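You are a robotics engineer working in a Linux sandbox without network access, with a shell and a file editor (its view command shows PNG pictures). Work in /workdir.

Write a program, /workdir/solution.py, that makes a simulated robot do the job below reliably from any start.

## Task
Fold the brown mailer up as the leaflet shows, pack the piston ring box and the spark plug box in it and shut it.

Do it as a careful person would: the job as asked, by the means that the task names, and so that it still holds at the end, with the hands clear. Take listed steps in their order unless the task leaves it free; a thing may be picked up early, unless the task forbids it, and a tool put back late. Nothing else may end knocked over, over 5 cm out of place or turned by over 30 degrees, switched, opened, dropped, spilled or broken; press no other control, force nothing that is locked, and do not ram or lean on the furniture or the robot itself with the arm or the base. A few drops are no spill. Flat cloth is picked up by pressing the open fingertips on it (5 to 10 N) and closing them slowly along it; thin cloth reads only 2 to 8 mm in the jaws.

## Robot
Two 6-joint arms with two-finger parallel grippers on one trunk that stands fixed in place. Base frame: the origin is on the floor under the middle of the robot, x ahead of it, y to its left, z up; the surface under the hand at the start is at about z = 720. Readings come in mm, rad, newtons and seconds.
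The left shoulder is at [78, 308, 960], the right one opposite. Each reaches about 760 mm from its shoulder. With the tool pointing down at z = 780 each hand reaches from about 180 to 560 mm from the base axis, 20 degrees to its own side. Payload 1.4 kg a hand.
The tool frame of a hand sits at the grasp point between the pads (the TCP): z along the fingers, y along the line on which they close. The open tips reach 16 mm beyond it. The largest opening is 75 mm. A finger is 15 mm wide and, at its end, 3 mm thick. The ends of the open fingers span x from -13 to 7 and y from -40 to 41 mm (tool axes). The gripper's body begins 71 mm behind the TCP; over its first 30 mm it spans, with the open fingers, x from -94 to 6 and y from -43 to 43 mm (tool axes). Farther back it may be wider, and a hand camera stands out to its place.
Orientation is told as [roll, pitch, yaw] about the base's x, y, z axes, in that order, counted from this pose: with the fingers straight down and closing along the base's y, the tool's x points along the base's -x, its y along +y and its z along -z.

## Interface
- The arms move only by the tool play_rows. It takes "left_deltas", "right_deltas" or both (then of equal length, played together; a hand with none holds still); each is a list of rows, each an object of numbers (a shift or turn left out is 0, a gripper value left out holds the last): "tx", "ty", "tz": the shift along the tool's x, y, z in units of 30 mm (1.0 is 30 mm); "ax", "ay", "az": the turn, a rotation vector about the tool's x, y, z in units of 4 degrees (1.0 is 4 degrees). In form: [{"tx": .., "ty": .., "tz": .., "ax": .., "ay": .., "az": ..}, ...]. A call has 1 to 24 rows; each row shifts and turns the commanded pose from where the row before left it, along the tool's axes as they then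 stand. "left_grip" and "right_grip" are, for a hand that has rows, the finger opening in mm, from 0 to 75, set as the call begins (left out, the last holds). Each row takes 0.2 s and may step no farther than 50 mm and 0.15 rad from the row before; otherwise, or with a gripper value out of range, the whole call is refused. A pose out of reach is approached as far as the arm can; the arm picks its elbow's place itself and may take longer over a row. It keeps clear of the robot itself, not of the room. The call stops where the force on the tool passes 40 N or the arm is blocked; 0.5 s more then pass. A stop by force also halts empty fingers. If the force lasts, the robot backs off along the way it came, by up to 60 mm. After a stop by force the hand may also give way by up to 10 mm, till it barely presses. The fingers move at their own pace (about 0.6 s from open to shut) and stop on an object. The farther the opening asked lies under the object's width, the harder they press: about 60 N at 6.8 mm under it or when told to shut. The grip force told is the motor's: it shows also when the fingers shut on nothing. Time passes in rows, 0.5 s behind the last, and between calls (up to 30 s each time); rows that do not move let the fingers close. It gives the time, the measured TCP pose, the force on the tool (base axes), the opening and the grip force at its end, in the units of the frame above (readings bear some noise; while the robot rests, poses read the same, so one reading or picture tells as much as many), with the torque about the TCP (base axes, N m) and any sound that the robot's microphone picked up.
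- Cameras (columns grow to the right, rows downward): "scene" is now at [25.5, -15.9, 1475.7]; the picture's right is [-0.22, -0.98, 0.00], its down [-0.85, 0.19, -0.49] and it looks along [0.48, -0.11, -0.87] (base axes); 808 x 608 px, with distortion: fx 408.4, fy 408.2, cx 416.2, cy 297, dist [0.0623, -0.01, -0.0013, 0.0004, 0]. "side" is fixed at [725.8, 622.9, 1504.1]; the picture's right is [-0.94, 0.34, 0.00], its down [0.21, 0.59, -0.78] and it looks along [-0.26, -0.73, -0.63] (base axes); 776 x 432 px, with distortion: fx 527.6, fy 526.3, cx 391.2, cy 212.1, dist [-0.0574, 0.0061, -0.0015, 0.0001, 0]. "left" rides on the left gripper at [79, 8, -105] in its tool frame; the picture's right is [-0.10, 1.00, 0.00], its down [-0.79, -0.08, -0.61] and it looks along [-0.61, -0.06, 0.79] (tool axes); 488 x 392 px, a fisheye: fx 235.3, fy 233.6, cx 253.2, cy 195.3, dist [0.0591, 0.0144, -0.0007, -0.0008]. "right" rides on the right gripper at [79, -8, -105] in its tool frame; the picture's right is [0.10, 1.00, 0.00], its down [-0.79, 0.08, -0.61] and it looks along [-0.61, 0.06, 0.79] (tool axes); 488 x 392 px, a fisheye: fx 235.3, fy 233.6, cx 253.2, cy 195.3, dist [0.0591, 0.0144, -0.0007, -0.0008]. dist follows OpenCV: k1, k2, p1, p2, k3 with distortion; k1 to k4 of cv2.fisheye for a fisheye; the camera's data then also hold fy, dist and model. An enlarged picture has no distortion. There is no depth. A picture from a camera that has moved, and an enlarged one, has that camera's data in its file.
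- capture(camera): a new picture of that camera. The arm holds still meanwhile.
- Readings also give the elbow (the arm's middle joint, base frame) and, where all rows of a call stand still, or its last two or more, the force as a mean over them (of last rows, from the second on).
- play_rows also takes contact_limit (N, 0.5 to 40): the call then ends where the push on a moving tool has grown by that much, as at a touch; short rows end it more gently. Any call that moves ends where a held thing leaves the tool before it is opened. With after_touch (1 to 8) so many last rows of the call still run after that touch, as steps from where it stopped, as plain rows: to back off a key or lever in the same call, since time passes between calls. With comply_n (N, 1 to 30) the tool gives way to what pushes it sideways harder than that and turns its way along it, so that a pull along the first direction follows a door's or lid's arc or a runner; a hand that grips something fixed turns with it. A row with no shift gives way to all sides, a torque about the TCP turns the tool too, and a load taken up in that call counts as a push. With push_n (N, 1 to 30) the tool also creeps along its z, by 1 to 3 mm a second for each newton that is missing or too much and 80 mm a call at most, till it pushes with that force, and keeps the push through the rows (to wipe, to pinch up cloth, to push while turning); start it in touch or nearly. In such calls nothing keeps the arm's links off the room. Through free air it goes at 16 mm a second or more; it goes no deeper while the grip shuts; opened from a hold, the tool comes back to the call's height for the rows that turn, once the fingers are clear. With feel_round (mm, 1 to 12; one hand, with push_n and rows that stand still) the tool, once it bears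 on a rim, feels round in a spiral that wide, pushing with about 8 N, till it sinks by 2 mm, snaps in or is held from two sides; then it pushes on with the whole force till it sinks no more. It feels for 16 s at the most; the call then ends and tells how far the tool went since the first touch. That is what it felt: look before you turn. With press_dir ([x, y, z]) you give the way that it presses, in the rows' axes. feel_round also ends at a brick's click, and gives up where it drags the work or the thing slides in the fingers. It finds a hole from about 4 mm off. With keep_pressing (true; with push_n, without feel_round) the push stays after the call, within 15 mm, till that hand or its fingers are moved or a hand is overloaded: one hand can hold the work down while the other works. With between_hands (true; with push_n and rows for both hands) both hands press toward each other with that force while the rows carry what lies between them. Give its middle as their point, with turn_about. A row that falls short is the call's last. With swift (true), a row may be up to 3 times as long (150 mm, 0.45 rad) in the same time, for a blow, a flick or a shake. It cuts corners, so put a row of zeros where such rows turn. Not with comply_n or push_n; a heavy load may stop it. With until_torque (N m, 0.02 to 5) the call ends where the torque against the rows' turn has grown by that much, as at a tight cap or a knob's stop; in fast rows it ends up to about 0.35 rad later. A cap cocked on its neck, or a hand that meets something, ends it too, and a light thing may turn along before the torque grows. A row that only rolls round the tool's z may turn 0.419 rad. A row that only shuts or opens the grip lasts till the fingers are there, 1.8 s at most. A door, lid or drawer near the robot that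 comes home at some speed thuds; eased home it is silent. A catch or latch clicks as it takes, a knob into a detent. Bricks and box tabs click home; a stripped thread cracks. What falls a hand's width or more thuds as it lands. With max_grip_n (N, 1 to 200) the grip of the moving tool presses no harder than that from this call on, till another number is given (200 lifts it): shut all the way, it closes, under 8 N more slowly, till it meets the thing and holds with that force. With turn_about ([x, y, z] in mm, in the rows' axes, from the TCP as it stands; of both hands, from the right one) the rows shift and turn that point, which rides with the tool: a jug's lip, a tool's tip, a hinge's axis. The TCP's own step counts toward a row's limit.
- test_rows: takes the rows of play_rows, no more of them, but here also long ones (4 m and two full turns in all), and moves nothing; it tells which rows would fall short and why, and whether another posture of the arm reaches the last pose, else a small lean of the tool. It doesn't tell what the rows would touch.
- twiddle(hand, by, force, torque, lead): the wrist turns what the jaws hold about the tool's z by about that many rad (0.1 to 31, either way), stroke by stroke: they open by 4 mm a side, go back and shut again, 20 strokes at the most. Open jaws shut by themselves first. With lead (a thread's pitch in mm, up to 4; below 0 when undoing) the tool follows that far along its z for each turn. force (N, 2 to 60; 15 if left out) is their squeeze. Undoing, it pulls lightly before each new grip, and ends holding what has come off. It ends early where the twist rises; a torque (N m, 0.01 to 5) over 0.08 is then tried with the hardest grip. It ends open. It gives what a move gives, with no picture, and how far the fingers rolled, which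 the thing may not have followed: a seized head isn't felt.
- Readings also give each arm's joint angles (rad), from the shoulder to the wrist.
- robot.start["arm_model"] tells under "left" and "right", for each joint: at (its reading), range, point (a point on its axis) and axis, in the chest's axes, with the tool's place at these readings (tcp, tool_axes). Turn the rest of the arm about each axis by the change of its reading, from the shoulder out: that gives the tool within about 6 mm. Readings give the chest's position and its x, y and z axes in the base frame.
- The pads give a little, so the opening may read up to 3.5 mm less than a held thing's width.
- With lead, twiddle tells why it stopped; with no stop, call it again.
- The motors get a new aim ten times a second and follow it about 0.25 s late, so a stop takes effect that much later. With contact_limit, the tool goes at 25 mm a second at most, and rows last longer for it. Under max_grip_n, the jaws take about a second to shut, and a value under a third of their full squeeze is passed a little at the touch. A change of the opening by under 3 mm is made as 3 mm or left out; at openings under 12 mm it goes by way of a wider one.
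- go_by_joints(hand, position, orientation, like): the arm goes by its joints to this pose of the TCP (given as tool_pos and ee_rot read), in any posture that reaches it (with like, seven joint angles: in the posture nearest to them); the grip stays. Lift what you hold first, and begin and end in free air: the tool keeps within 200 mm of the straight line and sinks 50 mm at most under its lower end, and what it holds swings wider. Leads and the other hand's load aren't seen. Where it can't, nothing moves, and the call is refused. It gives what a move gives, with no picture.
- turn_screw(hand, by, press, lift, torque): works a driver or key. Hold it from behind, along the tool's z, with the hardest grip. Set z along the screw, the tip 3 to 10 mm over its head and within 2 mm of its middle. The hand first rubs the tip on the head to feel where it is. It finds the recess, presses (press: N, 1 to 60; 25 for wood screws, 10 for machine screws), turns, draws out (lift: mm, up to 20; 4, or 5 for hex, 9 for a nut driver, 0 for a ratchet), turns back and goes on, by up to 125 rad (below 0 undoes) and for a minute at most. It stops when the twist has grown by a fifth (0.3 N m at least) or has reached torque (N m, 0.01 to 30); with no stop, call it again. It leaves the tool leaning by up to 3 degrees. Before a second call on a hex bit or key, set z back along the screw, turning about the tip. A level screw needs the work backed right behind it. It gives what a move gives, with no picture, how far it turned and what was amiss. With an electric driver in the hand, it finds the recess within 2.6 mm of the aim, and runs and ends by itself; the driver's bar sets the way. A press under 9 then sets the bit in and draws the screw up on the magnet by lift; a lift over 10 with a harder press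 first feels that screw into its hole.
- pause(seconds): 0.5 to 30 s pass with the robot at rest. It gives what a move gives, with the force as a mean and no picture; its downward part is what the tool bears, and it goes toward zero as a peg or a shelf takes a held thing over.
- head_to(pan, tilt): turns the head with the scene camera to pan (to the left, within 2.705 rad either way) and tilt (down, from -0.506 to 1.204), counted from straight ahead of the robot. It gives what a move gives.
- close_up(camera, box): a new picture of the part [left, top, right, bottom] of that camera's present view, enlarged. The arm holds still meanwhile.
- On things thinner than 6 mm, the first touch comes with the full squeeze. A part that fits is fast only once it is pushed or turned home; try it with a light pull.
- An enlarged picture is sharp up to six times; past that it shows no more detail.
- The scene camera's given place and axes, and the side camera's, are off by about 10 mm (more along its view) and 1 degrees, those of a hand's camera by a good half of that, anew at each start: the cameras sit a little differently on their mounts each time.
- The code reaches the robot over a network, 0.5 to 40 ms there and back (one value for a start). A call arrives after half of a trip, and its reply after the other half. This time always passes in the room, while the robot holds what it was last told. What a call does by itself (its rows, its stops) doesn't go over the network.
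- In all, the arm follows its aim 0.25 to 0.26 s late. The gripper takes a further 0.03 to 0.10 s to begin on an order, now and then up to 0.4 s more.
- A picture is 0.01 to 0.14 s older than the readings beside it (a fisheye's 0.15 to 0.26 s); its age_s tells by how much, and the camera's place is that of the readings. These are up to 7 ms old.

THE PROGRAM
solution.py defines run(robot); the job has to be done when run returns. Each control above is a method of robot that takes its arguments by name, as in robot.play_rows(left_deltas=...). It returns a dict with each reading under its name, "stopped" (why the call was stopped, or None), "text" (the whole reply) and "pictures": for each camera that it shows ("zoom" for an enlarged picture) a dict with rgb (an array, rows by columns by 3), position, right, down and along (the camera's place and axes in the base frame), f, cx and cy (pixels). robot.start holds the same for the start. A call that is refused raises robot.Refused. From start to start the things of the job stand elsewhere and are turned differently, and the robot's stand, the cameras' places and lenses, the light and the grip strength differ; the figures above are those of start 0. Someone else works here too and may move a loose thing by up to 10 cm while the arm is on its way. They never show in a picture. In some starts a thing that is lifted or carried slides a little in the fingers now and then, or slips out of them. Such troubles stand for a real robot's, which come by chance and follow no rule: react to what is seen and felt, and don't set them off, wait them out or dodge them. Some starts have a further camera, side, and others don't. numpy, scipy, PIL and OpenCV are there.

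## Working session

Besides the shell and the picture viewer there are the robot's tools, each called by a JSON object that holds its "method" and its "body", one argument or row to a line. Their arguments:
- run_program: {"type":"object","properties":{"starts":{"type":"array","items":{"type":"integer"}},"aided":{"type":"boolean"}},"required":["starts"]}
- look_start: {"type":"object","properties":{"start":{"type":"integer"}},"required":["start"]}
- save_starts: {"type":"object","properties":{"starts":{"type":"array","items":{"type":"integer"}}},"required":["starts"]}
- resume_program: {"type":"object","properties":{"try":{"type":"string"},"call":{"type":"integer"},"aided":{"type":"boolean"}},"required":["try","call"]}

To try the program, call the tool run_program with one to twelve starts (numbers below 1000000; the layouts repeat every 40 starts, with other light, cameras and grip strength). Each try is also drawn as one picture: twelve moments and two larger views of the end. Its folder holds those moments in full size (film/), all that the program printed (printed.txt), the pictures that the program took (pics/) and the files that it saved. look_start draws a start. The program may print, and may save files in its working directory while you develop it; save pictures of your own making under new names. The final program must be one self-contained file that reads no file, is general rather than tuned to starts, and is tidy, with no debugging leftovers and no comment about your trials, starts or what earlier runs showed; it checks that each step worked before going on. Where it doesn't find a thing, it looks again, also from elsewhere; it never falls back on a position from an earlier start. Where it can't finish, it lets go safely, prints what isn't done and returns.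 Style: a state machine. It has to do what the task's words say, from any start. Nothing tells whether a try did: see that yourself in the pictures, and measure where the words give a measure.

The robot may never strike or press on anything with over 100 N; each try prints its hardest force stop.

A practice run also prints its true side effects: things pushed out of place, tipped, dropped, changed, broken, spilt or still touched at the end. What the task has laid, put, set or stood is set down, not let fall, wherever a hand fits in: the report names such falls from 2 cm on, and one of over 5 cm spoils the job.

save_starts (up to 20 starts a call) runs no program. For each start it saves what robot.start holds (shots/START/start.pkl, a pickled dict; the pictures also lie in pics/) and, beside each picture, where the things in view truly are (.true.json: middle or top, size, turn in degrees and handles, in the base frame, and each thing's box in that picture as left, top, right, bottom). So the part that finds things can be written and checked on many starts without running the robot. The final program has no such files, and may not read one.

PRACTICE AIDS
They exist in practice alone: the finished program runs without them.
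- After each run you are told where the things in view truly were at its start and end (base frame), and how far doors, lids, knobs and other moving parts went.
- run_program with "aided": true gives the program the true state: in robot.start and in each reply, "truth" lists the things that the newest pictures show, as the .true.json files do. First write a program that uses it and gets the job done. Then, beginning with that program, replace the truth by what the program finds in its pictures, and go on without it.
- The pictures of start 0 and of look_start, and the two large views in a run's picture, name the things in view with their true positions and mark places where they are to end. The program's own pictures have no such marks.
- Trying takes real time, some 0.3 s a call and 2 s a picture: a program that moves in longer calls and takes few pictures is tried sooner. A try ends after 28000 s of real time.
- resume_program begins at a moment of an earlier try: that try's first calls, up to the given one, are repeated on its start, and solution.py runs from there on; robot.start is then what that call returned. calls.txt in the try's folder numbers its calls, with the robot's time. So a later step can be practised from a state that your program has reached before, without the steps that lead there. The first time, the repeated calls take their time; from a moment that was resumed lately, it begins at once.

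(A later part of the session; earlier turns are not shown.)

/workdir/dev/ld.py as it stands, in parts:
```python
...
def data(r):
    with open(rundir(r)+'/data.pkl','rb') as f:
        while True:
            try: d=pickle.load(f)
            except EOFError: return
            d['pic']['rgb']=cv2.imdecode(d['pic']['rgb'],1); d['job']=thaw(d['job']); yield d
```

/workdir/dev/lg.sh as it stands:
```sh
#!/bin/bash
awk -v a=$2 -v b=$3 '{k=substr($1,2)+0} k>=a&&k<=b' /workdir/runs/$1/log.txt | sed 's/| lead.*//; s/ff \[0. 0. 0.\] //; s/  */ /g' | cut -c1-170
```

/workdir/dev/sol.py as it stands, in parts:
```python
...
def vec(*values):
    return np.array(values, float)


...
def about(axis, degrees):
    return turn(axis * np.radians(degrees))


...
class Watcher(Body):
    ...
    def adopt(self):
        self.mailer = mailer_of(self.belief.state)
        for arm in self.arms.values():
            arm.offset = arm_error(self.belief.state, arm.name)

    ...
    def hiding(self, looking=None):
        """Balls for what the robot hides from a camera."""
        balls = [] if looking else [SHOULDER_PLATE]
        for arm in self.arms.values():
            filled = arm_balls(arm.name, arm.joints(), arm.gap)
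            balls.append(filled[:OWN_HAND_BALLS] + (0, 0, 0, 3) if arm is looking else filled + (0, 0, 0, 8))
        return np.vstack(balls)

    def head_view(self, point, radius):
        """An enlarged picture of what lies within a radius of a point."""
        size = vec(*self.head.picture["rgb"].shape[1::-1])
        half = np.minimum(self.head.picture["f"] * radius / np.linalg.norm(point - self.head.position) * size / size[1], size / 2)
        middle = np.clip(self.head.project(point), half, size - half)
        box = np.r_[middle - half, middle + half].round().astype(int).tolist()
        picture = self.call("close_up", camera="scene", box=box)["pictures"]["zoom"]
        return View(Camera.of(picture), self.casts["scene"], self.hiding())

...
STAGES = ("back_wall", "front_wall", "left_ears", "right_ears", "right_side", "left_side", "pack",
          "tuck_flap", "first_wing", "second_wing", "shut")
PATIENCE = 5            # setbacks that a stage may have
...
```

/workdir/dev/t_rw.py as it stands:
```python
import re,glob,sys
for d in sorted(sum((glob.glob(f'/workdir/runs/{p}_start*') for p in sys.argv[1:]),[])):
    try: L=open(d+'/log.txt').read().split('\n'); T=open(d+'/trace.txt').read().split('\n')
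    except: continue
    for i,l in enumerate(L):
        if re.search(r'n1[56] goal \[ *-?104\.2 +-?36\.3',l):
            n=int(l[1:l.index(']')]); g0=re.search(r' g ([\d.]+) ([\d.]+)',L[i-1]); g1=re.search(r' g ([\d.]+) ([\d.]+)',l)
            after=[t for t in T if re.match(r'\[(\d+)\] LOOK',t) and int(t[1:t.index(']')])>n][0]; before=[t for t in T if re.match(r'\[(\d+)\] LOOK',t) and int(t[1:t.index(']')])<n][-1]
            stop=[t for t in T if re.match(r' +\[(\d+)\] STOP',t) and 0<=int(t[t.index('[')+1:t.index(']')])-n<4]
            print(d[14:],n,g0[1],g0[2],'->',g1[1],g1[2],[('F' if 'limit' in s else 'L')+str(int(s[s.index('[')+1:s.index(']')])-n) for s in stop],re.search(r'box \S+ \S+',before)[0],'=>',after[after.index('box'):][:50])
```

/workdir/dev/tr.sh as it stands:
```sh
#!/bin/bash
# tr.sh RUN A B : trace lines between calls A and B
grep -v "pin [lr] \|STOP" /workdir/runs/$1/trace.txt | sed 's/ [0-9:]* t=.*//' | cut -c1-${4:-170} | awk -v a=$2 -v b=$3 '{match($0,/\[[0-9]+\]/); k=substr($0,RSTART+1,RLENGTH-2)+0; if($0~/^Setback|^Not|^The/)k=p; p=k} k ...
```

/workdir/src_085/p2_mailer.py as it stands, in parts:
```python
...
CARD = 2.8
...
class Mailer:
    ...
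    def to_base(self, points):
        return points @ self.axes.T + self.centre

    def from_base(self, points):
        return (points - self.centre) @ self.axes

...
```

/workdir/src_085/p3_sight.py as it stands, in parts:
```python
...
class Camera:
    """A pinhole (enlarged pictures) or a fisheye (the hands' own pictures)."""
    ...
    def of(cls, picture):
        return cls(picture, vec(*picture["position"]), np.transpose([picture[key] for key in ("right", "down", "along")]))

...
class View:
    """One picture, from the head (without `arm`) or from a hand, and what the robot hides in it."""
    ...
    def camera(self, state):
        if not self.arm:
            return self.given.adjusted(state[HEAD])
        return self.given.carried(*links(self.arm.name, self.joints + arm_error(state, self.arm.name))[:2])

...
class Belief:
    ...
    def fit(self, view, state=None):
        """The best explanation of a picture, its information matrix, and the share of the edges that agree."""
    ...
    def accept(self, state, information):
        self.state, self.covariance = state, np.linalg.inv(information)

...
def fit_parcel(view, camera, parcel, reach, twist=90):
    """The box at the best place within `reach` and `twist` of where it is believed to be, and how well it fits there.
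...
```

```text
truly, at the start (base frame, mm): brown mailer middle [356.0, -105.0, 721.0], turned -119.0 degrees; piston ring box middle [658.0, 115.0, 728.0], turned 142.0 degrees; brown mailer inside top [360.0, -107.0, 723.0], turned -119.0 degrees; spark plug box middle [582.0, 36.0, 730.0], turned 36.0 degrees; brown mailer left front ear middle [338.0, 24.0, 721.0], turned to -0.0 degrees (shut 90.0, open 0.0); brown mailer left inner wall middle [444.0, 53.0, 721.0], turned to -0.0 degrees (shut 90.0, open 0.0); brown mailer left wall top middle [428.0, 25.0, 721.0], turned to -0.0 degrees (shut 90.0, open 0.0); brown mailer left outer wall middle [412.0, -4.0, 721.0], turned to -0.0 degrees (shut 90.0, open 0.0); brown mailer front wall middle [286.0, -66.0, 721.0], turned to 0.0 degrees (shut 90.0, open 0.0); brown mailer right front ear middle [237.0, -158.0, 721.0], turned to -0.0 degrees (shut 90.0, open 0.0); brown mailer right outer wall middle [300.0, -206.0, 721.0], turned to -0.0 degrees (shut 90.0, open 0.0); brown mailer right wall top middle [284.0, -235.0, 721.0], turned to -0.0 degrees (shut 90.0, open 0.0); brown mailer right inner wall middle [268.0, -263.0, 721.0], turned to -0.0 degrees (shut 90.0, open 0.0); brown mailer left back ear middle [475.0, -52.0, 721.0], turned to 0.0 degrees (shut 90.0, open 0.0); brown mailer back wall middle [426.0, -144.0, 721.0], turned to -0.0 degrees (shut 90.0, open 0.0); brown mailer right back ear middle [374.0, -235.0, 721.0], turned to 0.0 degrees (shut 90.0, open 0.0)
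truly, at the end (base frame, mm): brown mailer middle [410.0, -36.0, 721.0], turned -93.0 degrees; piston ring box middle [416.0, -13.0, 731.0], turned 176.0 degrees; brown mailer inside top [414.0, -37.0, 723.0], turned -93.0 degrees; spark plug box middle [409.0, -65.0, 733.0], turned -4.0 degrees; wire brush middle [332.0, -544.0, 740.0], turned -60.0 degrees; spark plug middle [177.0, -569.0, 728.0], turned -85.0 degrees; lapping stick middle [420.0, -440.0, 729.0], turned -127.0 degrees; piston middle [488.0, -601.0, 743.0], turned -105.0 degrees; head nut middle [264.0, -723.0, 729.0], turned -135.0 degrees; head nut middle [246.0, -747.0, 729.0], turned -118.0 degrees; brown mailer right wall top middle [405.0, -119.0, 781.0], turned to 81.3 degrees (shut 90.0, open 0.0); copper washer middle [293.0, -753.0, 725.0], turned -135.0 degrees; brown mailer right front ear middle [376.0, -117.0, 750.0], turned to 89.4 degrees (shut 90.0, open 0.0); steel rinsing cup middle [431.0, -728.0, 758.0], turned -135.0 degrees; brown mailer right outer wall middle [405.0, -122.0, 751.0], turned to 89.6 degrees (shut 90.0, open 0.0); brown mailer right inner wall middle [405.0, -115.0, 753.0], turned to 97.9 degrees (shut 90.0, open 0.0)
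truly, parts that move: brown mailer left front ear turns from 90 (shut) to 0 (open) degrees: -0 at the start, -6 to 146.6 on the way, 89.4 at the end; brown mailer left inner wall turns from 90 (shut) to 0 (open) degrees: -0 at the start, -9.5 to 110.3 on the way, 97.3 at the end; brown mailer left wall top turns from 90 (shut) to 0 (open) degrees: -0 at the start, -7.9 to 99.4 on the way, 82 at the end; brown mailer left outer wall turns from 90 (shut) to 0 (open) degrees: -0 at the start, -0.1 to 90.4 on the way, 89.6 at the end; brown mailer front wall turns from 90 (shut) to 0 (open) degrees: 0 at the start, 0 to 138.8 on the way, 89.2 at the end; brown mailer right front ear turns from 90 (shut) to 0 (open) degrees: -0 at the start, -5.7 to 155 on the way, 89.4 at the end; brown mailer right outer wall turns from 90 (shut) to 0 (open) degrees: -0 at the start, -0 to 90.5 on the way, 89.6 at the end; brown mailer right wall top turns from 90 (shut) to 0 (open) degrees: -0 at the start, -0.3 to 99 on the way, 81.3 at the end
[100] Setback in back_wall: stopped in row 12 (right hand): the force on the tool passed its limit at 40 N (the readings are from after the stop); the commanded pose is now the measured one
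[191] Setback in left_ears: the mailer has wandered off
The mailer is folded, packed and shut.
END 524 done 23:16:16 cpu=58
```

```bash
cd /workdir; dev/tr.sh 085_start28 490 640 170 | grep -v "sight\|== .* \(park\|drag\)" | head -50; ls runs/085_start28 | grep "v5[4-9]\|v6"| tr '\n' ' '
```

```text
   [493] pushed l goal [-15.   18.8 138.7] miss [ 1.4 -2.9 -6.2] F [ 0.2 -2.1  6.2] gap 0.0 35.4
[494] peek pushed box 410,26,1 -94 t0 | pisto [-26.2   2.2  11. ] 1 | spark [24.3 -3.3 13. ] 0 | B=90 tf=133
[497] LOOK 0.77 box 410,26,1 -94 t0 | pisto [-26.3   3.2  11. ] 1 | spark [24.3 -3.3 13. ] 0 | F=89 B=90 tf=81 lt=81 rfe=89 rbe=89 ro=90 rt=81 ri=98
== [497] first_wing
   [502] pushed l goal [-38.8  27.4 113.6] miss [ 0.6  0.2 -0.5] F [-2.9 -1.   1.6] gap 0.0 35.9
[503] peek pushed box 411,26,1 -94 t0 | pisto [-26.3   3.2  11. ] 0 | spark [24.3 -3.3 13. ] -1 | tf=81 lw=150
[506] LOOK 0.77 box 411,26,1 -95 t0 | pisto [-27.3   2.6  11. ] 1 | spark [24.3 -2.9 13. ] 0 | B=90 tf=81 lo=90 lt=81 lw=90 rfe=89 rbe=89 ro=90 rt=81 ri=98
== [506] second_wing
   [519] hold l goal [-38.2 -53.9  43.5] miss [ 0.9  0.4 -1. ] F [3.6 2.9 7. ] gap 2.5 52.5
[521] LOOK 0.73 box 408,29,2 -94 t1 | pisto [-26.2   2.2  12. ] 1 | spark [25.4 -4.2 14. ] 0 | F=89[87] B=90 tf=81 lw=90
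   [526] pushed r goal [ 38.9  29.  113.1] miss [-1.7  0.3  1.3] F [ 1.9 -2.1  1.7] gap 0.0 37.2
[527] peek pushed box 407,29,0 -94 t0 | pisto [-26.2   2.2  11. ] 1 | spark [24.3 -3.3 13. ] 0 | F=88 lid=-4 tf=81 rw=148
[530] LOOK 0.66 box 407,29,1 -94 t1 | pisto [-26.2   2.2  12. ] 1 | spark [24.3 -3.3 13. ] 0 | F=88 B=89 lw=90 rw=88[77]
   [535] pushed r goal [ 38.9  33.7 114.2] miss [-0.1 -1.3 -1.6] F [ 2.3 -3.   1.8] gap 0.0 36.7
[536] peek pushed box 407,29,1 -94 t0 | pisto [-26.2   2.2  11. ] 1 | spark [24.3 -3.3 13. ] 0 | F=88 lid=-4 tf=81 rw=158
[539] LOOK 0.72 box 407,30,1 -94 t0 | pisto [-26.2   2.2  11. ] 1 | spark [25.4 -4.2 13. ] 0 | F=88 B=89 lw=90 rw=95
[545] LOOK 0.78 box 405,30,0 -93 t0 | pisto [-26.2   3.6  11. ] 0 | spark [24.2 -3.7 13. ] -1 | lw=90 rw=95
== [545] shut
[555] peek vee box 403,30,0 -93 t0 | pisto [-26.2   3.6  11. ] 0 | spark [24.2 -2.7 13. ] -1 | F=89 B=91 lid=18 tf=130 lw=90 rw=95
[565] peek 72 box 409,30,0 -94 t0 | pisto [-25.3   3.2  11. ] 1 | spark [26.3 -3.2 13. ] 0 | F=90 B=90 lid=77 tf=121 lfe=89 lo=90 lt=81 li=98 lw=90 rfe=89 rt=81 rw=95
[574] LOOK 0.74 box 400,34,0 -94 t0 | pisto [-26.4   4.2  11. ] 0 | spark [26.4 -4.2 13. ] -1 | F=89[88] lid=77[88] tf=99[86] lfe=89 lbe=89 lo=90 lt=81 li=98 lw=90 ro=90 
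   [575] shut {'front wall': np.float64(87.7), 'back wall': np.float64(91.5), 'lid': np.float64(80.1), 'tuck flap': np.float64(85.8)}
Setback in shut: the lid does not stay shut
== [575] recover
[584] LOOK 0.62 box 400,34,0 -94 t0 | pisto [-26.4   4.2  11. ] 0 | spark [26.4 -4.2 13. ] -1 | lfe=89 lo=90 lt=81 li=98 lw=90
== [584] shut
[592] LOOK 0.63 box 400,34,0 -94 t0 | pisto [-26.4   4.2  11. ] 0 | spark [26.4 -4.2 13. ] -1 | F=89 B=90[92] lid=68[87] tf=103[90] lt=81 lw=90 rfe=89 rbe=89 ro=90 rt=81 
   [593] shut {'front wall': np.float64(88.4), 'back wall': np.float64(91.5), 'lid': np.float64(76.6), 'tuck flap': np.float64(90.0)}
Setback in shut: the lid does not stay shut
== [593] recover
[600] LOOK 0.72 box 400,34,0 -94 t0 | pisto [-26.4   4.2  11. ] 0 | spark [26.4 -4.2 13. ] -1 | lfe=89 lo=90 lt=81 li=98 lw=90
== [600] shut
[608] LOOK 0.67 box 400,35,0 -94 t0 | pisto [-25.4   4.2  11. ] 0 | spark [27.3 -3.1 13. ] -1 | F=90 B=90[92] lid=69[87] tf=103[86] lt=81 lw=90 rfe=89 rbe=89 ro=90 rt=81 
   [609] shut {'front wall': np.float64(88.6), 'back wall': np.float64(91.4), 'lid': np.float64(69.4), 'tuck flap': np.float64(86.2)}
Setback in shut: the lid does not stay shut
== [609] recover
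[616] LOOK 0.68 box 400,35,0 -94 t0 | pisto [-25.4   4.2  11. ] 0 | spark [27.3 -3.1 13. ] -1 | lfe=89 lo=90 lt=81 li=98 lw=90
== [616] shut
[619] LOOK 0.66 box 400,35,0 -94 t0 | pisto [-25.4   4.2  11. ] 0 | spark [27.3 -3.1 13. ] -1 | F=90 B=90[92] lid=69 tf=103[86] lw=90 rw=94
[624] peek vee box 407,33,0 -94 t0 | pisto [-26.3   3.2  11. ] 0 | spark [26.4 -5.2 13. ] -1 | F=90 B=91 lid=75 tf=122 lfe=89 lt=81 lw=90 rfe=89 ro=90 rt=81 ri=98 rw=94
[626] peek 72 box 407,33,0 -94 t0 | pisto [-26.3   3.2  11. ] 0 | spark [26.4 -5.2 13. ] -1 | F=90 B=91 lid=76 tf=122 lfe=89 lt=81 lw=90 rfe=89 ro=90 rt=81 ri=98 rw=94
[635] LOOK 0.75 box 405,32,0 -94 t0 | pisto [-26.4   4.2  11. ] 0 | spark [27.4 -4.1 13. ] -1 | F=89 B=90[92] lid=74[88] tf=101[90] lt=81 lw=90 rfe=89 rbe=89 ro=90 rt=81 
   [636] shut {'front wall': np.float64(88.3), 'back wall': np.float64(92.0), 'lid': np.float64(78.3), 'tuck flap': np.float64(90.0)}
Setback in shut: the lid does not stay shut
== [636] recover
v545_second_wing_scene.jpg v547_shut_left.jpg v555_vee_peek.jpg v565_72_peek.jpg v574_shut_scene.jpg v575_shut_left.jpg v584_recover_scene.jpg v586_shut_right.jpg v592_shut_scene.jpg v593_shut_right.jpg v600_recover_scene.jpg v602_shut_right.jpg v608_shut_scene.jpg v609_shut_right.jpg v616_recover_scene.jpg v618_shut_right.jpg v619_shut_right.jpg v619_shut_scene.jpg v624_vee_peek.jpg v626_72_peek.jpg v635_shut_scene.jpg v636_shut_right.jpg v643_recover_scene.jpg v645_shut_right.jpg v651_shut_scene.jpg v652_shut_right.jpg v659_recover_scene.jpg v661_shut_right.jpg v662_shut_right.jpg v662_shut_scene.jpg v668_shut_scene.jpg v669_shut_right.jpg 
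```

```bash
cd /workdir; python3 - <<'EOF'
import cv2,numpy as np
d='/workdir/runs/085_start28/'
fs=['v555_vee_peek.jpg','v565_72_peek.jpg','v574_shut_scene.jpg','v575_shut_left.jpg','v593_shut_right.jpg','v616_recover_scene.jpg']
ims=[cv2.resize(cv2.imread(d+f),(600,450)) for f in fs]
cv2.imwrite('view/a.png',np.vstack([np.hstack(ims[:3]),np.hstack(ims[3:])]))
EOF
dev/lg.sh 085_start28 546 573 | cut -c1-140
```

```text
[546] l n14 goal [ -0. 17.9 194. ] miss [-0.8 0.5 0. ] rot [ 0.4 -0. 0. ] F [ 0.6 2.3 -0.6] g 53.5 0.0 oF -1 
[547] sight l 0.82 corr [-0.1 2. 4.7]
[548] l n2 goal [ -0. 17.9 175. ] miss [-2. -0.1 -3.9] rot [-0.2 0.5 0.3] F [-0.1 0.8 0.6] g 53.5 0.2 oF -1 
[549] l n1 goal [ -0. 17.9 175. ] miss [0.1 0.5 2.4] rot [ 0.3 -0.1 0.2] F [0.7 0.2 1.3] g 53.5 0.0 oF 1 
[550] l n1 goal [ -0. 17.9 175. ] miss [-0.7 1.4 1.1] rot [ 0.3 -0.1 0.2] F [1.8 3.8 0.7] g 53.5 0.1 oF 0 
[551] l n1 goal [ -0. 17.9 175. ] miss [-0.7 0.4 -2.6] rot [-0.5 0.3 0.2] F [ 0.6 2. -0.7] g 53.5 0.1 oF 0 
[552] l n6 goal [ 0. 17.3 152.2] ff [ 1.2 0. -2.7] miss [-1.1 3.7 1.4] rot [0.5 0. 0.2] F [-1. -1. 2.1] g 53.5 0.5 oF 0 
[553] l n5 goal [ 0. 3.9 137.4] ff [ 1. -0.7 -2.4] miss [-1.9 3.5 0.5] rot [0.6 0.2 0.2] F [-0.3 1.7 0.6] g 42.0 1.3 oF -1 
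[554] l n5 goal [ -0. -8.9 119.1] ff [ 1. -1.8 -3.1] miss [-3.1 -5.2 -7.3] rot [-1.5 1. 0.4] F [-0.5 3.4 3.3] g 31.9 2.6 oF -1 
[556] l n3 goal [ 0. -17.5 108.6] ff [ 0.6 -1.9 -2.8] miss [-3.9 0.2 -6.7] rot [-0.2 0.8 0.2] F [0.6 2.5 4.2] g 32.1 2.9 oF 0 
[557] l n1 goal [ 0. -17.5 108.6] ff [ 0.6 -2.5 -3.2] miss [-3.5 5.3 -4.2] rot [0.2 0.8 0.4] F [1.1 1.7 3.1] g 32.1 2.8 oF -1 
[558] l n2 goal [ -0. -24.3 96.9] ff [ 0.6 -1.9 -3.5] miss [-3.3 9.9 -0.4] rot [1.9 0.5 0.9] F [1. 0.3 4.2] g 32.1 3.3 oF 0 
[559] l n2 goal [ -0. -29. 84.2] ff [ 0.6 -0.8 -3.1] miss [-3.2 10.1 1.6] rot [1.9 0.6 0.9] F [1. 0.3 2.4] g 31.9 2.8 oF 0 
[560] l n2 goal [ 0. -31.6 70.9] ff [ 0.6 0.1 -2.5] miss [-3.7 7.7 0.9] rot [1.5 0.5 0.9] F [-0.3 -1.2 3.8] g 31.9 2.1 oF 0 
[561] l n2 goal [ 0. -32. 57.4] ff [ 0.6 0.6 -2.2] miss [-7.2 0.1 -6.7] rot [-0.5 1.1 0.7] F [ 0.5 -1.4 5.5] g 31.8 1.2 oF -1 
[562] l n1 goal [ 0. -32. 57.4] ff [ 0.6 0.3 -3. ] miss [-6.8 -0.4 -7. ] rot [-0.5 1.3 0.7] F [0.7 1.5 5.6] g 31.6 0.2 oF -1 
[563] l n1 goal [ 0. -32. 57.4] ff [ 0.6 0. -3.9] miss [-7.8 -0.1 -7. ] rot [-0.5 1.3 1. ] F [0.1 0.2 6.7] g 31.6 0.1 oF -1 
[564] l n1 goal [ 0. -32. 57.4] ff [ 0.6 -0.3 -4.8] miss [-8.1 -0.3 -7.2] rot [-0.9 1.7 1.1] F [ 0.1 -0.5 8.5] g 31.5 0.0 oF 0 
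[566] l n3 goal [ 0. -7. 84.1] ff [ 0. -2.5 -6.8] miss [-3.6 8. 3.2] rot [2.1 0.3 1.6] F [0.8 1.6 3.9] g 39.9 2.0 oF 0 
[567] l n3 goal [ 0. -7. 84.1] ff [ 0. -2. -5.4] miss [-1.3 7.9 2.9] rot [1.8 0.2 0.9] F [-0.1 -0.3 4. ] g 49.0 1.2 oF -1 
[568] l n3 goal [ 0. -7. 84.1] ff [-0. -1.5 -4.2] miss [1. 8.1 4.7] rot [ 1.4 -0.4 0.4] F [ 0.3 -0.1 2.2] g 60.3 0.5 oF 0 
[569] l n9 goal [ 0. -11.2 63.1] ff [-0. -0. -3.4] miss [ -1. 1.3 -15.8] rot [ 0.2 0.3 -0.2] F [-2.5 -3. 14.9] g 59.8 0.1 oF 0 
[570] l n4 goal [ 0. -11.2 63.1] ff [ -0. -0. -14.] miss [ -2.4 0.4 -16. ] rot [-0.4 0.7 -0.3] F [-2. -2.1 25.4] g 59.8 0.1 oF -1 
[572] l n13 goal [ 0. -11.2 113.1] miss [2.3 2.7 0.9] rot [ 0.8 -0.5 -0.2] F [ 0.2 -0.5 -0.9] g 60.1 0.1 oF 0 
[573] l n10 goal [-150. -0. 130.] miss [0.1 4.7 0.4] rot [ 0.7 -0.2 0.2] F [-0.1 2.3 -0.4] g 75.0 0.0 oF 0 
```

View /workdir/view/a.png

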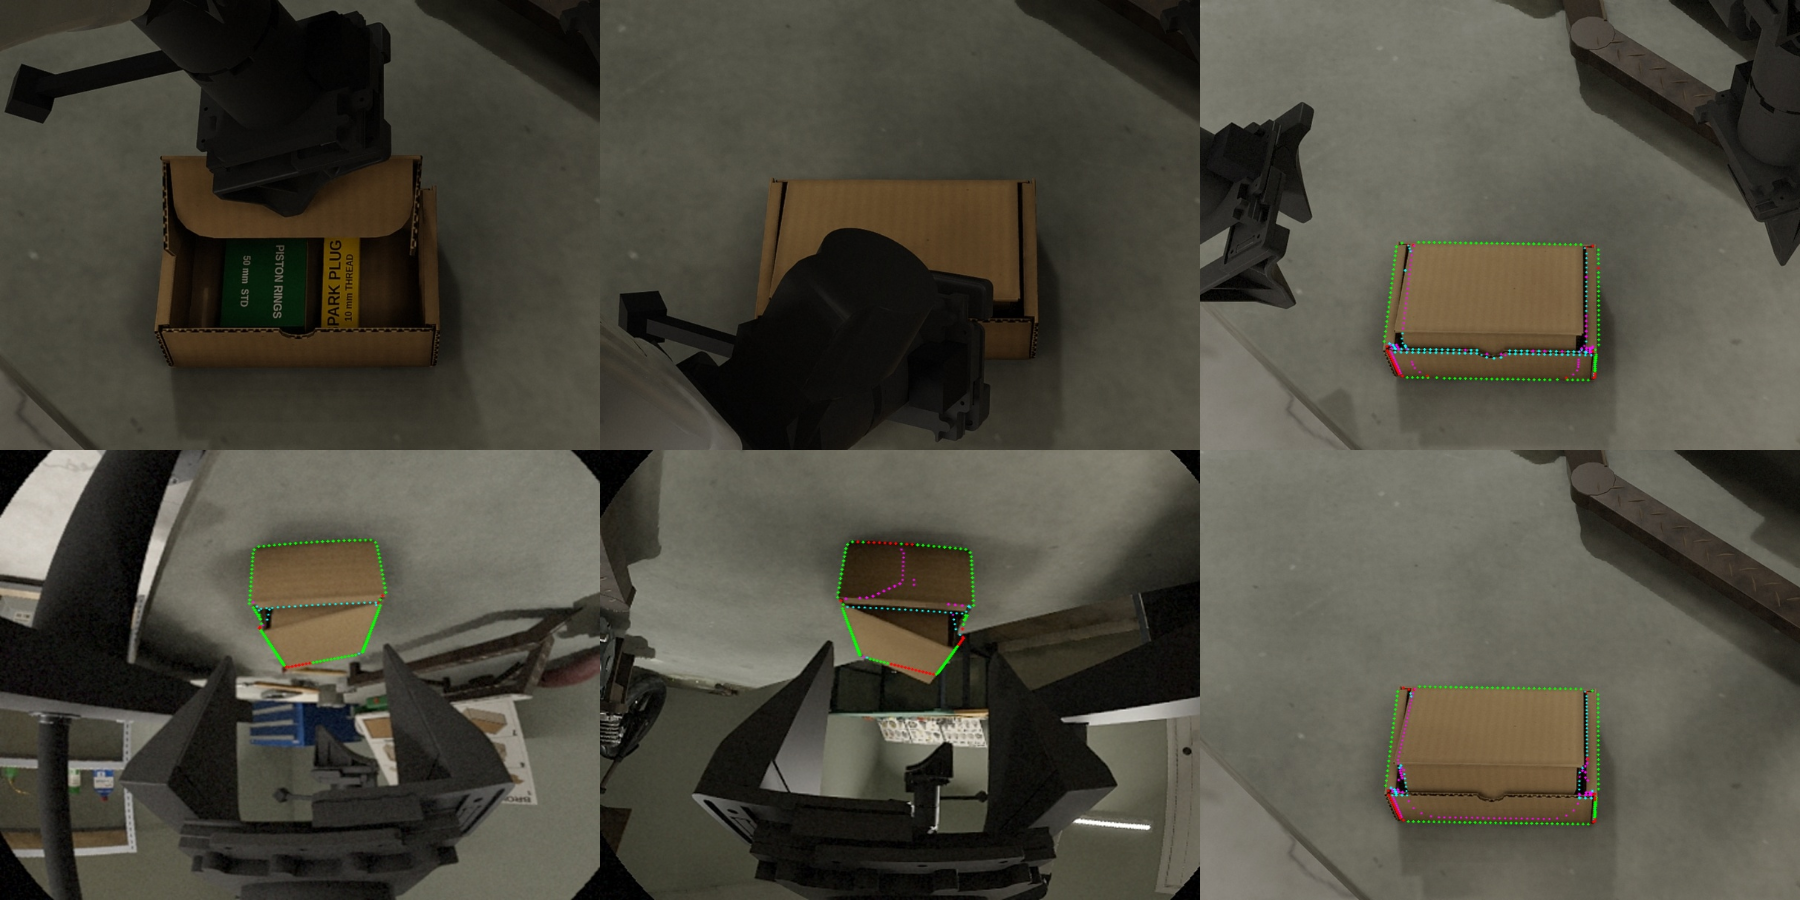

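```bash
cd /workdir; dev/tr.sh 085_start28 428 470 170 | grep -v "sight\|LOOK\|== " | head -12; for d in runs/08[15]_start*; do echo "${d#runs/} $(grep 'peek packed' $d/trace.txt | tail -1 | grep -o 'spark [^|]*') $(grep 'peek vee' $d/trace.txt | head -1 | grep -o 'spark [^|]*') $(grep 'in hand' $d/trace.txt | tail -1 | cut -c9-60)"; done
```

```text
   [430] down l goal [-387.6  161.8    6.1] miss [-1.   6.7  7.5] F [0.4 3.3 2.5] gap 23.6 11.7
   [441] parcel from hand 1.5 [-2.2  1.1 -8.7] -2.0
   [444] gripped l goal [-387.   148.6   -1. ] miss [-0.7 -1.8 -1. ] F [ 1.4 -0.9  1.7] gap 23.4 12.6
   [451] in hand 0.62 [ 2.5 -0.1  3.3] -4.333333333333332
   [456] inside l goal [34.   6.8 16.5] miss [3.3 3.3 0.9] F [ 0.3 -0.1  0.3] gap 23.4 11.6
   [461] down l goal [34.  10.3 10.5] miss [ 3.8  3.9 -0.3] F [-1.6 -1.6  2.9] gap 23.4 11.5
[465] peek packed box 414,28,0 -95 t0 | pisto [-26.3   2.7  11. ] 0 | spark [25.4 -3.8 13. ] -1 | F=89 B=89
081_start1 spark [28.3 -1.1 13. ] -1  spark [27.2 -0.6 13. ] -1   in hand 0.7 [ 3.7 -8.6  4.7] -5.666666666666666
081_start10 spark [31.   1.6 13. ] 0  spark [30.9  2.1 13. ] 1   in hand 0.82 [ 1.2 -5.4  4.7] -2.333333333333333
081_start12 spark [31.8  4.2 13. ] -1  spark [31.8  4.7 13. ] -1   in hand 0.95 [-1.1  0.1  3.3] 1.0
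081_start13 spark [26.   0.1 13. ] 1  spark [26.1  0.6 13. ] 1   in hand 0.83 [ 3.4 -2.1  4.7] -4.666666666666666
081_start16   
081_start19 spark [29.9  4.5 13. ] -1  spark [29.9  4.5 13. ] -1   in hand 0.85 [ 1.2 -2.1  4. ] -2.0
081_start21 spark [28.9  4.5 13. ] 0  spark [30.  5. 13.] 0   in hand 0.98 [ 0.5 -2.8  4.7] -1.333333333333333
081_start22 spark [30.5  6.7 15. ] 0  spark [30.8  4.6 15. ] 0   in hand 0.62 [ 2.9 -2.1  4. ] -2.0
081_start29 spark [28.6  4.5 13. ] -1  spark [29.7  4.6 13. ] -2   in hand 0.79 [-0.8 -4.6  4.7] 0.0
081_start4 spark [29.7  4.1 13. ] -1  spark [30.7  4.7 13. ] -1   in hand 0.84 [ 0.1 -6.3  5.3] 0.0
081_start5 spark [27.   1.5 13. ] -2  spark [27.1  1.6 13. ] -3   in hand 0.69 [ -0.4 -13.8   2.7] 0.0
081_start8 spark [30.   2.5 13. ] -1  spark [31.  3. 13.] -1   in hand 0.82 [ 0.2 -3.1  5.3] 0.0
085_start11 spark [28.   1.5 13. ] -2  spark [28.   1.5 13. ] -1   in hand 0.9 [ 1.6 -1.3  4.7] -3.333333333333332
085_start15 spark [31.8  3.3 13. ] -1  spark [31.9  2.8 13. ] 0   in hand 0.65 [ -0.8 -15.6   4. ] 0.0
085_start16 spark [29.8  3.6 13. ] -1  spark [29.9  3.1 13. ] -2   in hand 0.7 [-2.1 -2.3  5.3] 2.333333333333334
085_start17 spark [30.9  3.5 13. ] 0  spark [32.   1.1 13. ] -3   in hand 0.92 [-0.6 -2.6  0.7] 1.0
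085_start18 spark [26.   1.4 13. ] -1  spark [27.  -0.1 13. ] -1   in hand 0.83 [ 2.2 -8.1  5.3] -3.333333333333332
085_start23 spark [29.  5. 13.] -1  spark [30.1  4.5 13. ] -1   in hand 0.81 [ 2.3 -3.1  4. ] -4.333333333333333
085_start24 spark [25.1 -0.7 13. ] -3  spark [25.1 -0.3 13. ] -2   in hand 0.67 [ -0.7 -14.8   4. ] 1.0
085_start25 spark [28.1  0.9 13. ] -1  spark [30.   1.1 13. ] -1   in hand 0.87 [-0.2 -1.6  4.7] -1.0
085_start26 spark [27.   1.4 13. ] -1  spark [27.   0.9 13. ] -1   in hand 0.86 [-0.4 -3.1  4. ] 0.0
085_start28 spark [25.4 -3.8 13. ] -1  spark [24.2 -2.7 13. ] -1   in hand 0.62 [ 2.5 -0.1  3.3] -4.333333333333332
085_start52 spark [33.  2. 13.] 0  spark [33.  2. 13.] 0   in hand 0.88 [ 3.1 -0.   3.3] -5.666666666666666
085_start62 spark [29.   0.5 13. ] -1  spark [29.   1.5 13. ] -1   in hand 0.83 [ 0.4 -7.4  6. ] -2.0
```

```bash
cd /workdir/dev; sed -n '/^def tint/,/^def fit_parcel/p' ../src/p3_sight.py; sed -n '/def contains/,/^$/p' ../src/p2_mailer.py; cat > t_in.py <<'EOF'
import sys; from ld import *
for run in sys.argv[1:]:
    last=None
    for d in data(run):
        if d['state']=='pack' and d['name']=='close_up' and all(p.packed for p in d['job'].parcels): last=d
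        if d['state']=='tuck_flap': break
    if not last: continue
    d=last; j=d['job']; v=View(Camera.of(d['pic']),j.casts['scene'],j.hiding()); st,inf,sh=j.belief.fit(v); j.belief.accept(st,inf); j.adopt(); m=d['truth'].get('brown mailer'); out=f"{run[-7:]} {d['n']} {sh:.2f}"
    for p in j.parcels:
        t=d['truth'].get(p.name); q=replace(p,centre=j.mailer.to_base(vec(p.berth-4,3,CARD+p.size[2]/2)),yaw=j.mailer.yaw+90)
        f,sc=fit_parcel(v,v.camera(j.belief.state),q,12,10)
        out+=f" | {sc:.2f} {j.mailer.from_base(f.centre)[:2]} true {((np.subtract(t['centre'],(*m['centre'][:2],720))@about(Z,m['yaw']))[:2] if t and m else None)}"
    print(out)
EOF
OMP_NUM_THREADS=1 python3 t_in.py $(ls ../runs | grep '^085') 2>&1 | tail -14
```

```text
def tint(colours, parcel):
    """How surely colours are a box's own, from 0 to 1."""
    red, green, blue = np.moveaxis(colours / (colours.sum(-1, keepdims=True) + 25), -1, 0)
    return np.clip((green - red - 0.03) * 20 if parcel.green else (np.minimum(red, green) - blue - 0.13) * 15, 0, 1)


def parcel_scores(view, camera, parcel, places, width):
    """How well a box's outline fits the picture at each place (x, y, z, yaw), looking `width` pixels to both sides."""
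    centres, axes = places[:, :3], Rotation.from_euler("z", places[:, 3:], True).as_matrix()
    points = np.einsum("hij,epj->hepi", axes, CUBE_POINTS * parcel.size) + centres[:, None, None]
    faces = (np.einsum("hij,efj,hei->hef", axes, CUBE_FACES, camera.position - points[:, :, 2]) > 0).sum(2)[..., None]
    pixels = camera.project(points)
    normals = unit(pixels[:, :, 3:4] - pixels[:, :, 1:2])[..., ::-1] * (1, -1)
    normals = normals * np.sign(((pixels - camera.project(centres)[:, None, None]) * normals).sum(-1, keepdims=True))
    inner, outer = (sample(view.colours, (pixels + by * normals).reshape(len(places), -1, 2)).reshape(*pixels.shape[:3], 3)
                    for by in (BLEED - width, BLEED + width))
    contrast = np.tanh(np.linalg.norm(inner - outer, axis=-1) / (0.4 * np.maximum(inner, outer).sum(-1) + 20) * 2)
    seen = ~screened(camera.position, points[:, :, 2].reshape(-1, 3), view.balls).reshape(faces.shape) & camera.sees(points)
    lengths = np.linalg.norm(pixels[:, :, 4] - pixels[:, :, 0], axis=-1)[..., None] * (faces > 0)
    fits = np.where(faces == 1, contrast + tint(inner, parcel) - 1.5 * tint(outer, parcel), 0.6 * contrast)
    return (fits * seen * lengths).sum((1, 2)) / (5 * lengths.sum((1, 2)))


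def fit_parcel(view, camera, parcel, reach, twist=90):
    def contains(self, point):
        """Whether a point lies between the four walls, once these stand."""
        standing = min(self.angles[sided(side, "outer wall")] for side in (LEFT, RIGHT)) > 75
        return bool(standing and (abs(self.from_base(point)[:2]) < (HALF_WIDTH - 12, HALF_DEPTH - 8)).all())

start11 408 0.78 | 0.86 [-23.8   2.5] true [-23.2   3.8] | 1.32 [28.   5.9] true [28.   1.5]
start15 416 0.81 | 0.81 [-22.9   2.2] true [-23.5   3.6] | 1.26 [32.2  2.6] true [31.8  3.3]
start16 445 0.81 | 0.77 [-26.7  -1.3] true [-26.2   0.7] | 0.98 [30.   2.5] true [29.8  3.6]
start17 459 0.79 | 0.95 [-21.2   3.9] true [-21.1   5.6] | 1.11 [30.5  3. ] true [30.9  3.5]
start18 422 0.53 | 1.03 [-24.3   3. ] true [-25.2   2.7] | 1.06 [27.3  2.4] true [26.   1.4]
start23 420 0.80 | 0.84 [-22.2  -0. ] true [-22.   2.] | 1.11 [29.5  4.5] true [29.  5.]
start24 427 0.60 | 0.84 [-24.9   3.7] true [-25.2   3.7] | 0.93 [25.9  5.5] true [25.1 -0.7]
start25 419 0.82 | 0.79 [-29.5   5.8] true [-28.9   7. ] | 1.06 [28.9  1.2] true [28.1  0.9]
start26 497 0.77 | 1.06 [-26.3  13. ] true [-26.4   6.6] | 0.98 [27.5  0.2] true [27.   1.4]
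start28 469 0.81 | 0.75 [-25.8   0.4] true [-26.3   2.7] | 0.97 [24.8 -4.6] true [25.4 -3.8]
start52 447 0.76 | 1.02 [-19.8  -0.5] true [-20.   1.] | 1.10 [33.5  2.5] true [33.  2.]
start62 429 0.54 | 1.08 [-23.1   5.2] true [-23.3   4.8] | 0.94 [29.2  3. ] true [29.   0.5]
```

```bash
cd /workdir; python3 dev/t_rw.py 085 | cut -c1-125 | sed 's/box //g; s/085_start//' | head -26; dev/tr.sh 085_start17 335 375 150 | head -14; dev/lg.sh 085_start17 349 354 | cut -c1-140; dev/tr.sh 085_start62 100 192 130 | grep "LOOK\|Setb" | cut -c1-110
```

```text
11 103 0.0 43.2 -> 6.2 18.7 ['L2'] 398,1,0 -90 => 396,4,0 -92 t0 | B=39 lbe=22
11 163 0.0 43.2 -> 6.8 20.8 ['L2'] 396,4,0 -92 => 397,4,0 -91 t0 | F=40 B=66 lfe=23 lbe=-3 rbe=-
15 125 0.0 41.0 -> 4.6 9.5 ['L2'] 390,-8,0 -95 => 389,-9,0 -95 t0 | B=43[41] lbe=18
15 181 0.0 40.3 -> 6.8 21.6 ['L2'] 389,-9,0 -95 => 391,-8,0 -93 t0 | F=41 B=66[65] lfe=21 lbe=-5 
16 113 0.0 40.4 -> 3.6 4.0 ['L2'] 403,3,0 -91 => 400,3,0 -93 t0 | B=43 lbe=18
16 173 0.0 38.2 -> 6.6 31.1 ['L2'] 400,3,0 -93 => 399,3,0 -93 t0 | F=39[38] B=66 lfe=22 lbe=-3 r
17 134 0.0 32.8 -> 5.1 11.4 ['L2'] 399,7,0 -91 => 398,7,0 -92 t0 | B=42 lbe=23
17 192 0.0 38.8 -> 6.6 17.3 ['L2'] 397,7,0 -92 => 399,7,0 -90 t0 | F=41 B=66[64] lfe=22 lbe=-3 r
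18 131 0.0 43.8 -> 4.1 9.5 ['L2'] 403,-30,0 -93 => 403,-30,0 -93 t0 | B=44 lbe=23
18 186 0.0 39.6 -> 4.8 6.8 ['L2'] 402,-30,0 -92 => 403,-30,0 -90 t0 | F=44[41] B=66[65] lfe=23 lb
23 113 0.0 43.5 -> 4.0 5.2 ['L2'] 385,2,0 -91 => 383,4,0 -92 t0 | B=42 lbe=18
23 178 0.0 43.6 -> 4.6 11.6 ['L2'] 383,4,0 -92 => 384,5,0 -88 t0 | F=44 B=67[65] lfe=22 lbe=-3 r
24 131 0.0 35.7 -> 5.0 11.7 ['L2'] 406,-1,0 -91 => 406,-1,0 -92 t0 | B=42 lbe=25
24 189 0.0 41.0 -> 6.2 16.5 ['L2'] 406,-1,0 -91 => 406,-1,0 -91 t0 | F=42[40] B=65[64] lfe=21 lbe
25 112 0.0 38.6 -> 4.7 11.3 ['L2'] 391,-1,0 -92 => 390,-1,0 -92 t0 | B=42 lbe=24
25 180 0.0 44.9 -> 6.8 23.2 ['L2'] 389,-1,0 -92 => 390,0,0 -91 t0 | F=39 B=66[64] lfe=21 lbe=-3 r
26 194 0.0 37.6 -> 5.9 22.4 ['L2'] 407,-102,0 -93 => 408,-101,0 -93 t0 | B=39[37] rbe=20
28 123 0.0 40.1 -> 5.1 11.0 ['L2'] 408,28,0 -92 => 407,28,0 -92 t0 | B=42 lbe=24
28 196 0.0 39.8 -> 5.2 15.9 ['L2'] 407,28,0 -92 => 406,28,0 -92 t0 | F=43 B=66[64] lfe=19 lbe=-3 
52 138 0.0 45.6 -> 4.3 9.4 ['L2'] 408,-6,0 -90 => 407,-6,0 -90 t0 | B=42[40] lbe=21
52 193 0.0 45.9 -> 6.7 24.0 ['L2'] 407,-6,0 -89 => 408,-5,0 -88 t0 | F=39 B=65[64] lfe=22 lbe=-3 
62 100 0.0 37.8 -> 2.3 36.9 ['F0'] 400,-35,0 -93 => 398,-41,0 -86 t0 | 
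[337] LOOK 0.87 box 416,6,2 -91 t2 | F=88[86] B=89 lfe=89 lo=15 lt=8 li=7 rfe=89 rbe=89 ro=90 rt=82 ri=97
   [339] raised l goal [-81.4 -24.  123.4] miss [-0.8  2.4  1.9] F [-2.1 -2.   1.7] gap 0.0 38.9
   [344] astride l goal [-63. -18.  34.] miss [2.6 0.8 2.7] F [-0.7  0.9  2.9] gap 51.5 0.1
[352] peek low box 416,6,1 -92 t1 | F=88 B=89 lfe=90 lbe=90 lo=90 lt=99 li=60 rfe=89 rbe=89 ro=90 rt=82 ri=97
Setback in left_side: stopped in row 1 (right hand): the force on the tool passed its limit at 40 N (the readings are from after the stop); the comman
== [353] recover
[364] LOOK 0.80 box 417,6,0 -92 t0 | lfe=89 lo=90 lt=70[77] rt=82
== [366] park
== [366] drag
== [366] left_side
   [375] hold r goal [ 45.5 -51.4  35.7] miss [ 1.3 -2.3 -2. ] F [-1.8  1.4 10.2] gap 2.6 50.9
[349] l n1 goal [-76. -13.4 12. ] miss [-4.1 -1.7 -1. ] rot [-0.2 1. 0.1] F [-0.8 -1.9 1.5] g 29.5 0.7 oF 16 
[350] l n1 goal [-76. -13.4 12. ] miss [-2.6 -0.5 0.1] rot [0. 0.6 0.2] F [ 0.6 -0.7 0.2] g 29.7 0.4 oF 16 
[351] l n1 goal [-76. -13.4 12. ] miss [-3. -0.3 0.3] rot [0.1 0.8 0.3] F [1.5 0.4 2.4] g 29.7 0.8 oF 18 
[353] l n6 goal [-76. -13.4 12. ] miss [ 4.1 -0.3 0.3] rot [ 0.7 -0.2 -0.4] F [-0.4 -0.1 -0.2] g 8.4 50.9 oF 1 
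[354] l n2 goal [-81.8 -12.4 10.9] miss [ 0.3 -0.5 0. ] rot [ 0.1 0.1 -0. ] F [ 0.6 0.6 -0.2] g 28.4 0.0 oF 1 
[111] LOOK 0.96 box 398,-41,0 -86 t0 | 
[127] LOOK 0.92 box 396,-41,1 -85 t0 | B=88 lbe=-3 rbe=-12
[135] LOOK 0.95 box 396,-41,1 -85 t0 | B=66 lbe=-3 rbe=-12
[152] LOOK 0.92 box 396,-41,0 -85 t0 | B=66 lfe=23 lbe=-3 rbe=-12
[168] LOOK 0.86 box 396,-40,0 -81 t0 | F=43[41] B=68 lfe=24 lbe=-3 rbe=-12
[183] LOOK 0.93 box 396,-40,1 -81 t0 | F=38 lfe=9 lbe=-3 rbe=-12
[191] LOOK 0.91 box 400,-38,1 -82 t0 | F=82 B=68 lfe=3[9] rbe=-12
Setback in left_ears: the mailer has wandered off
```

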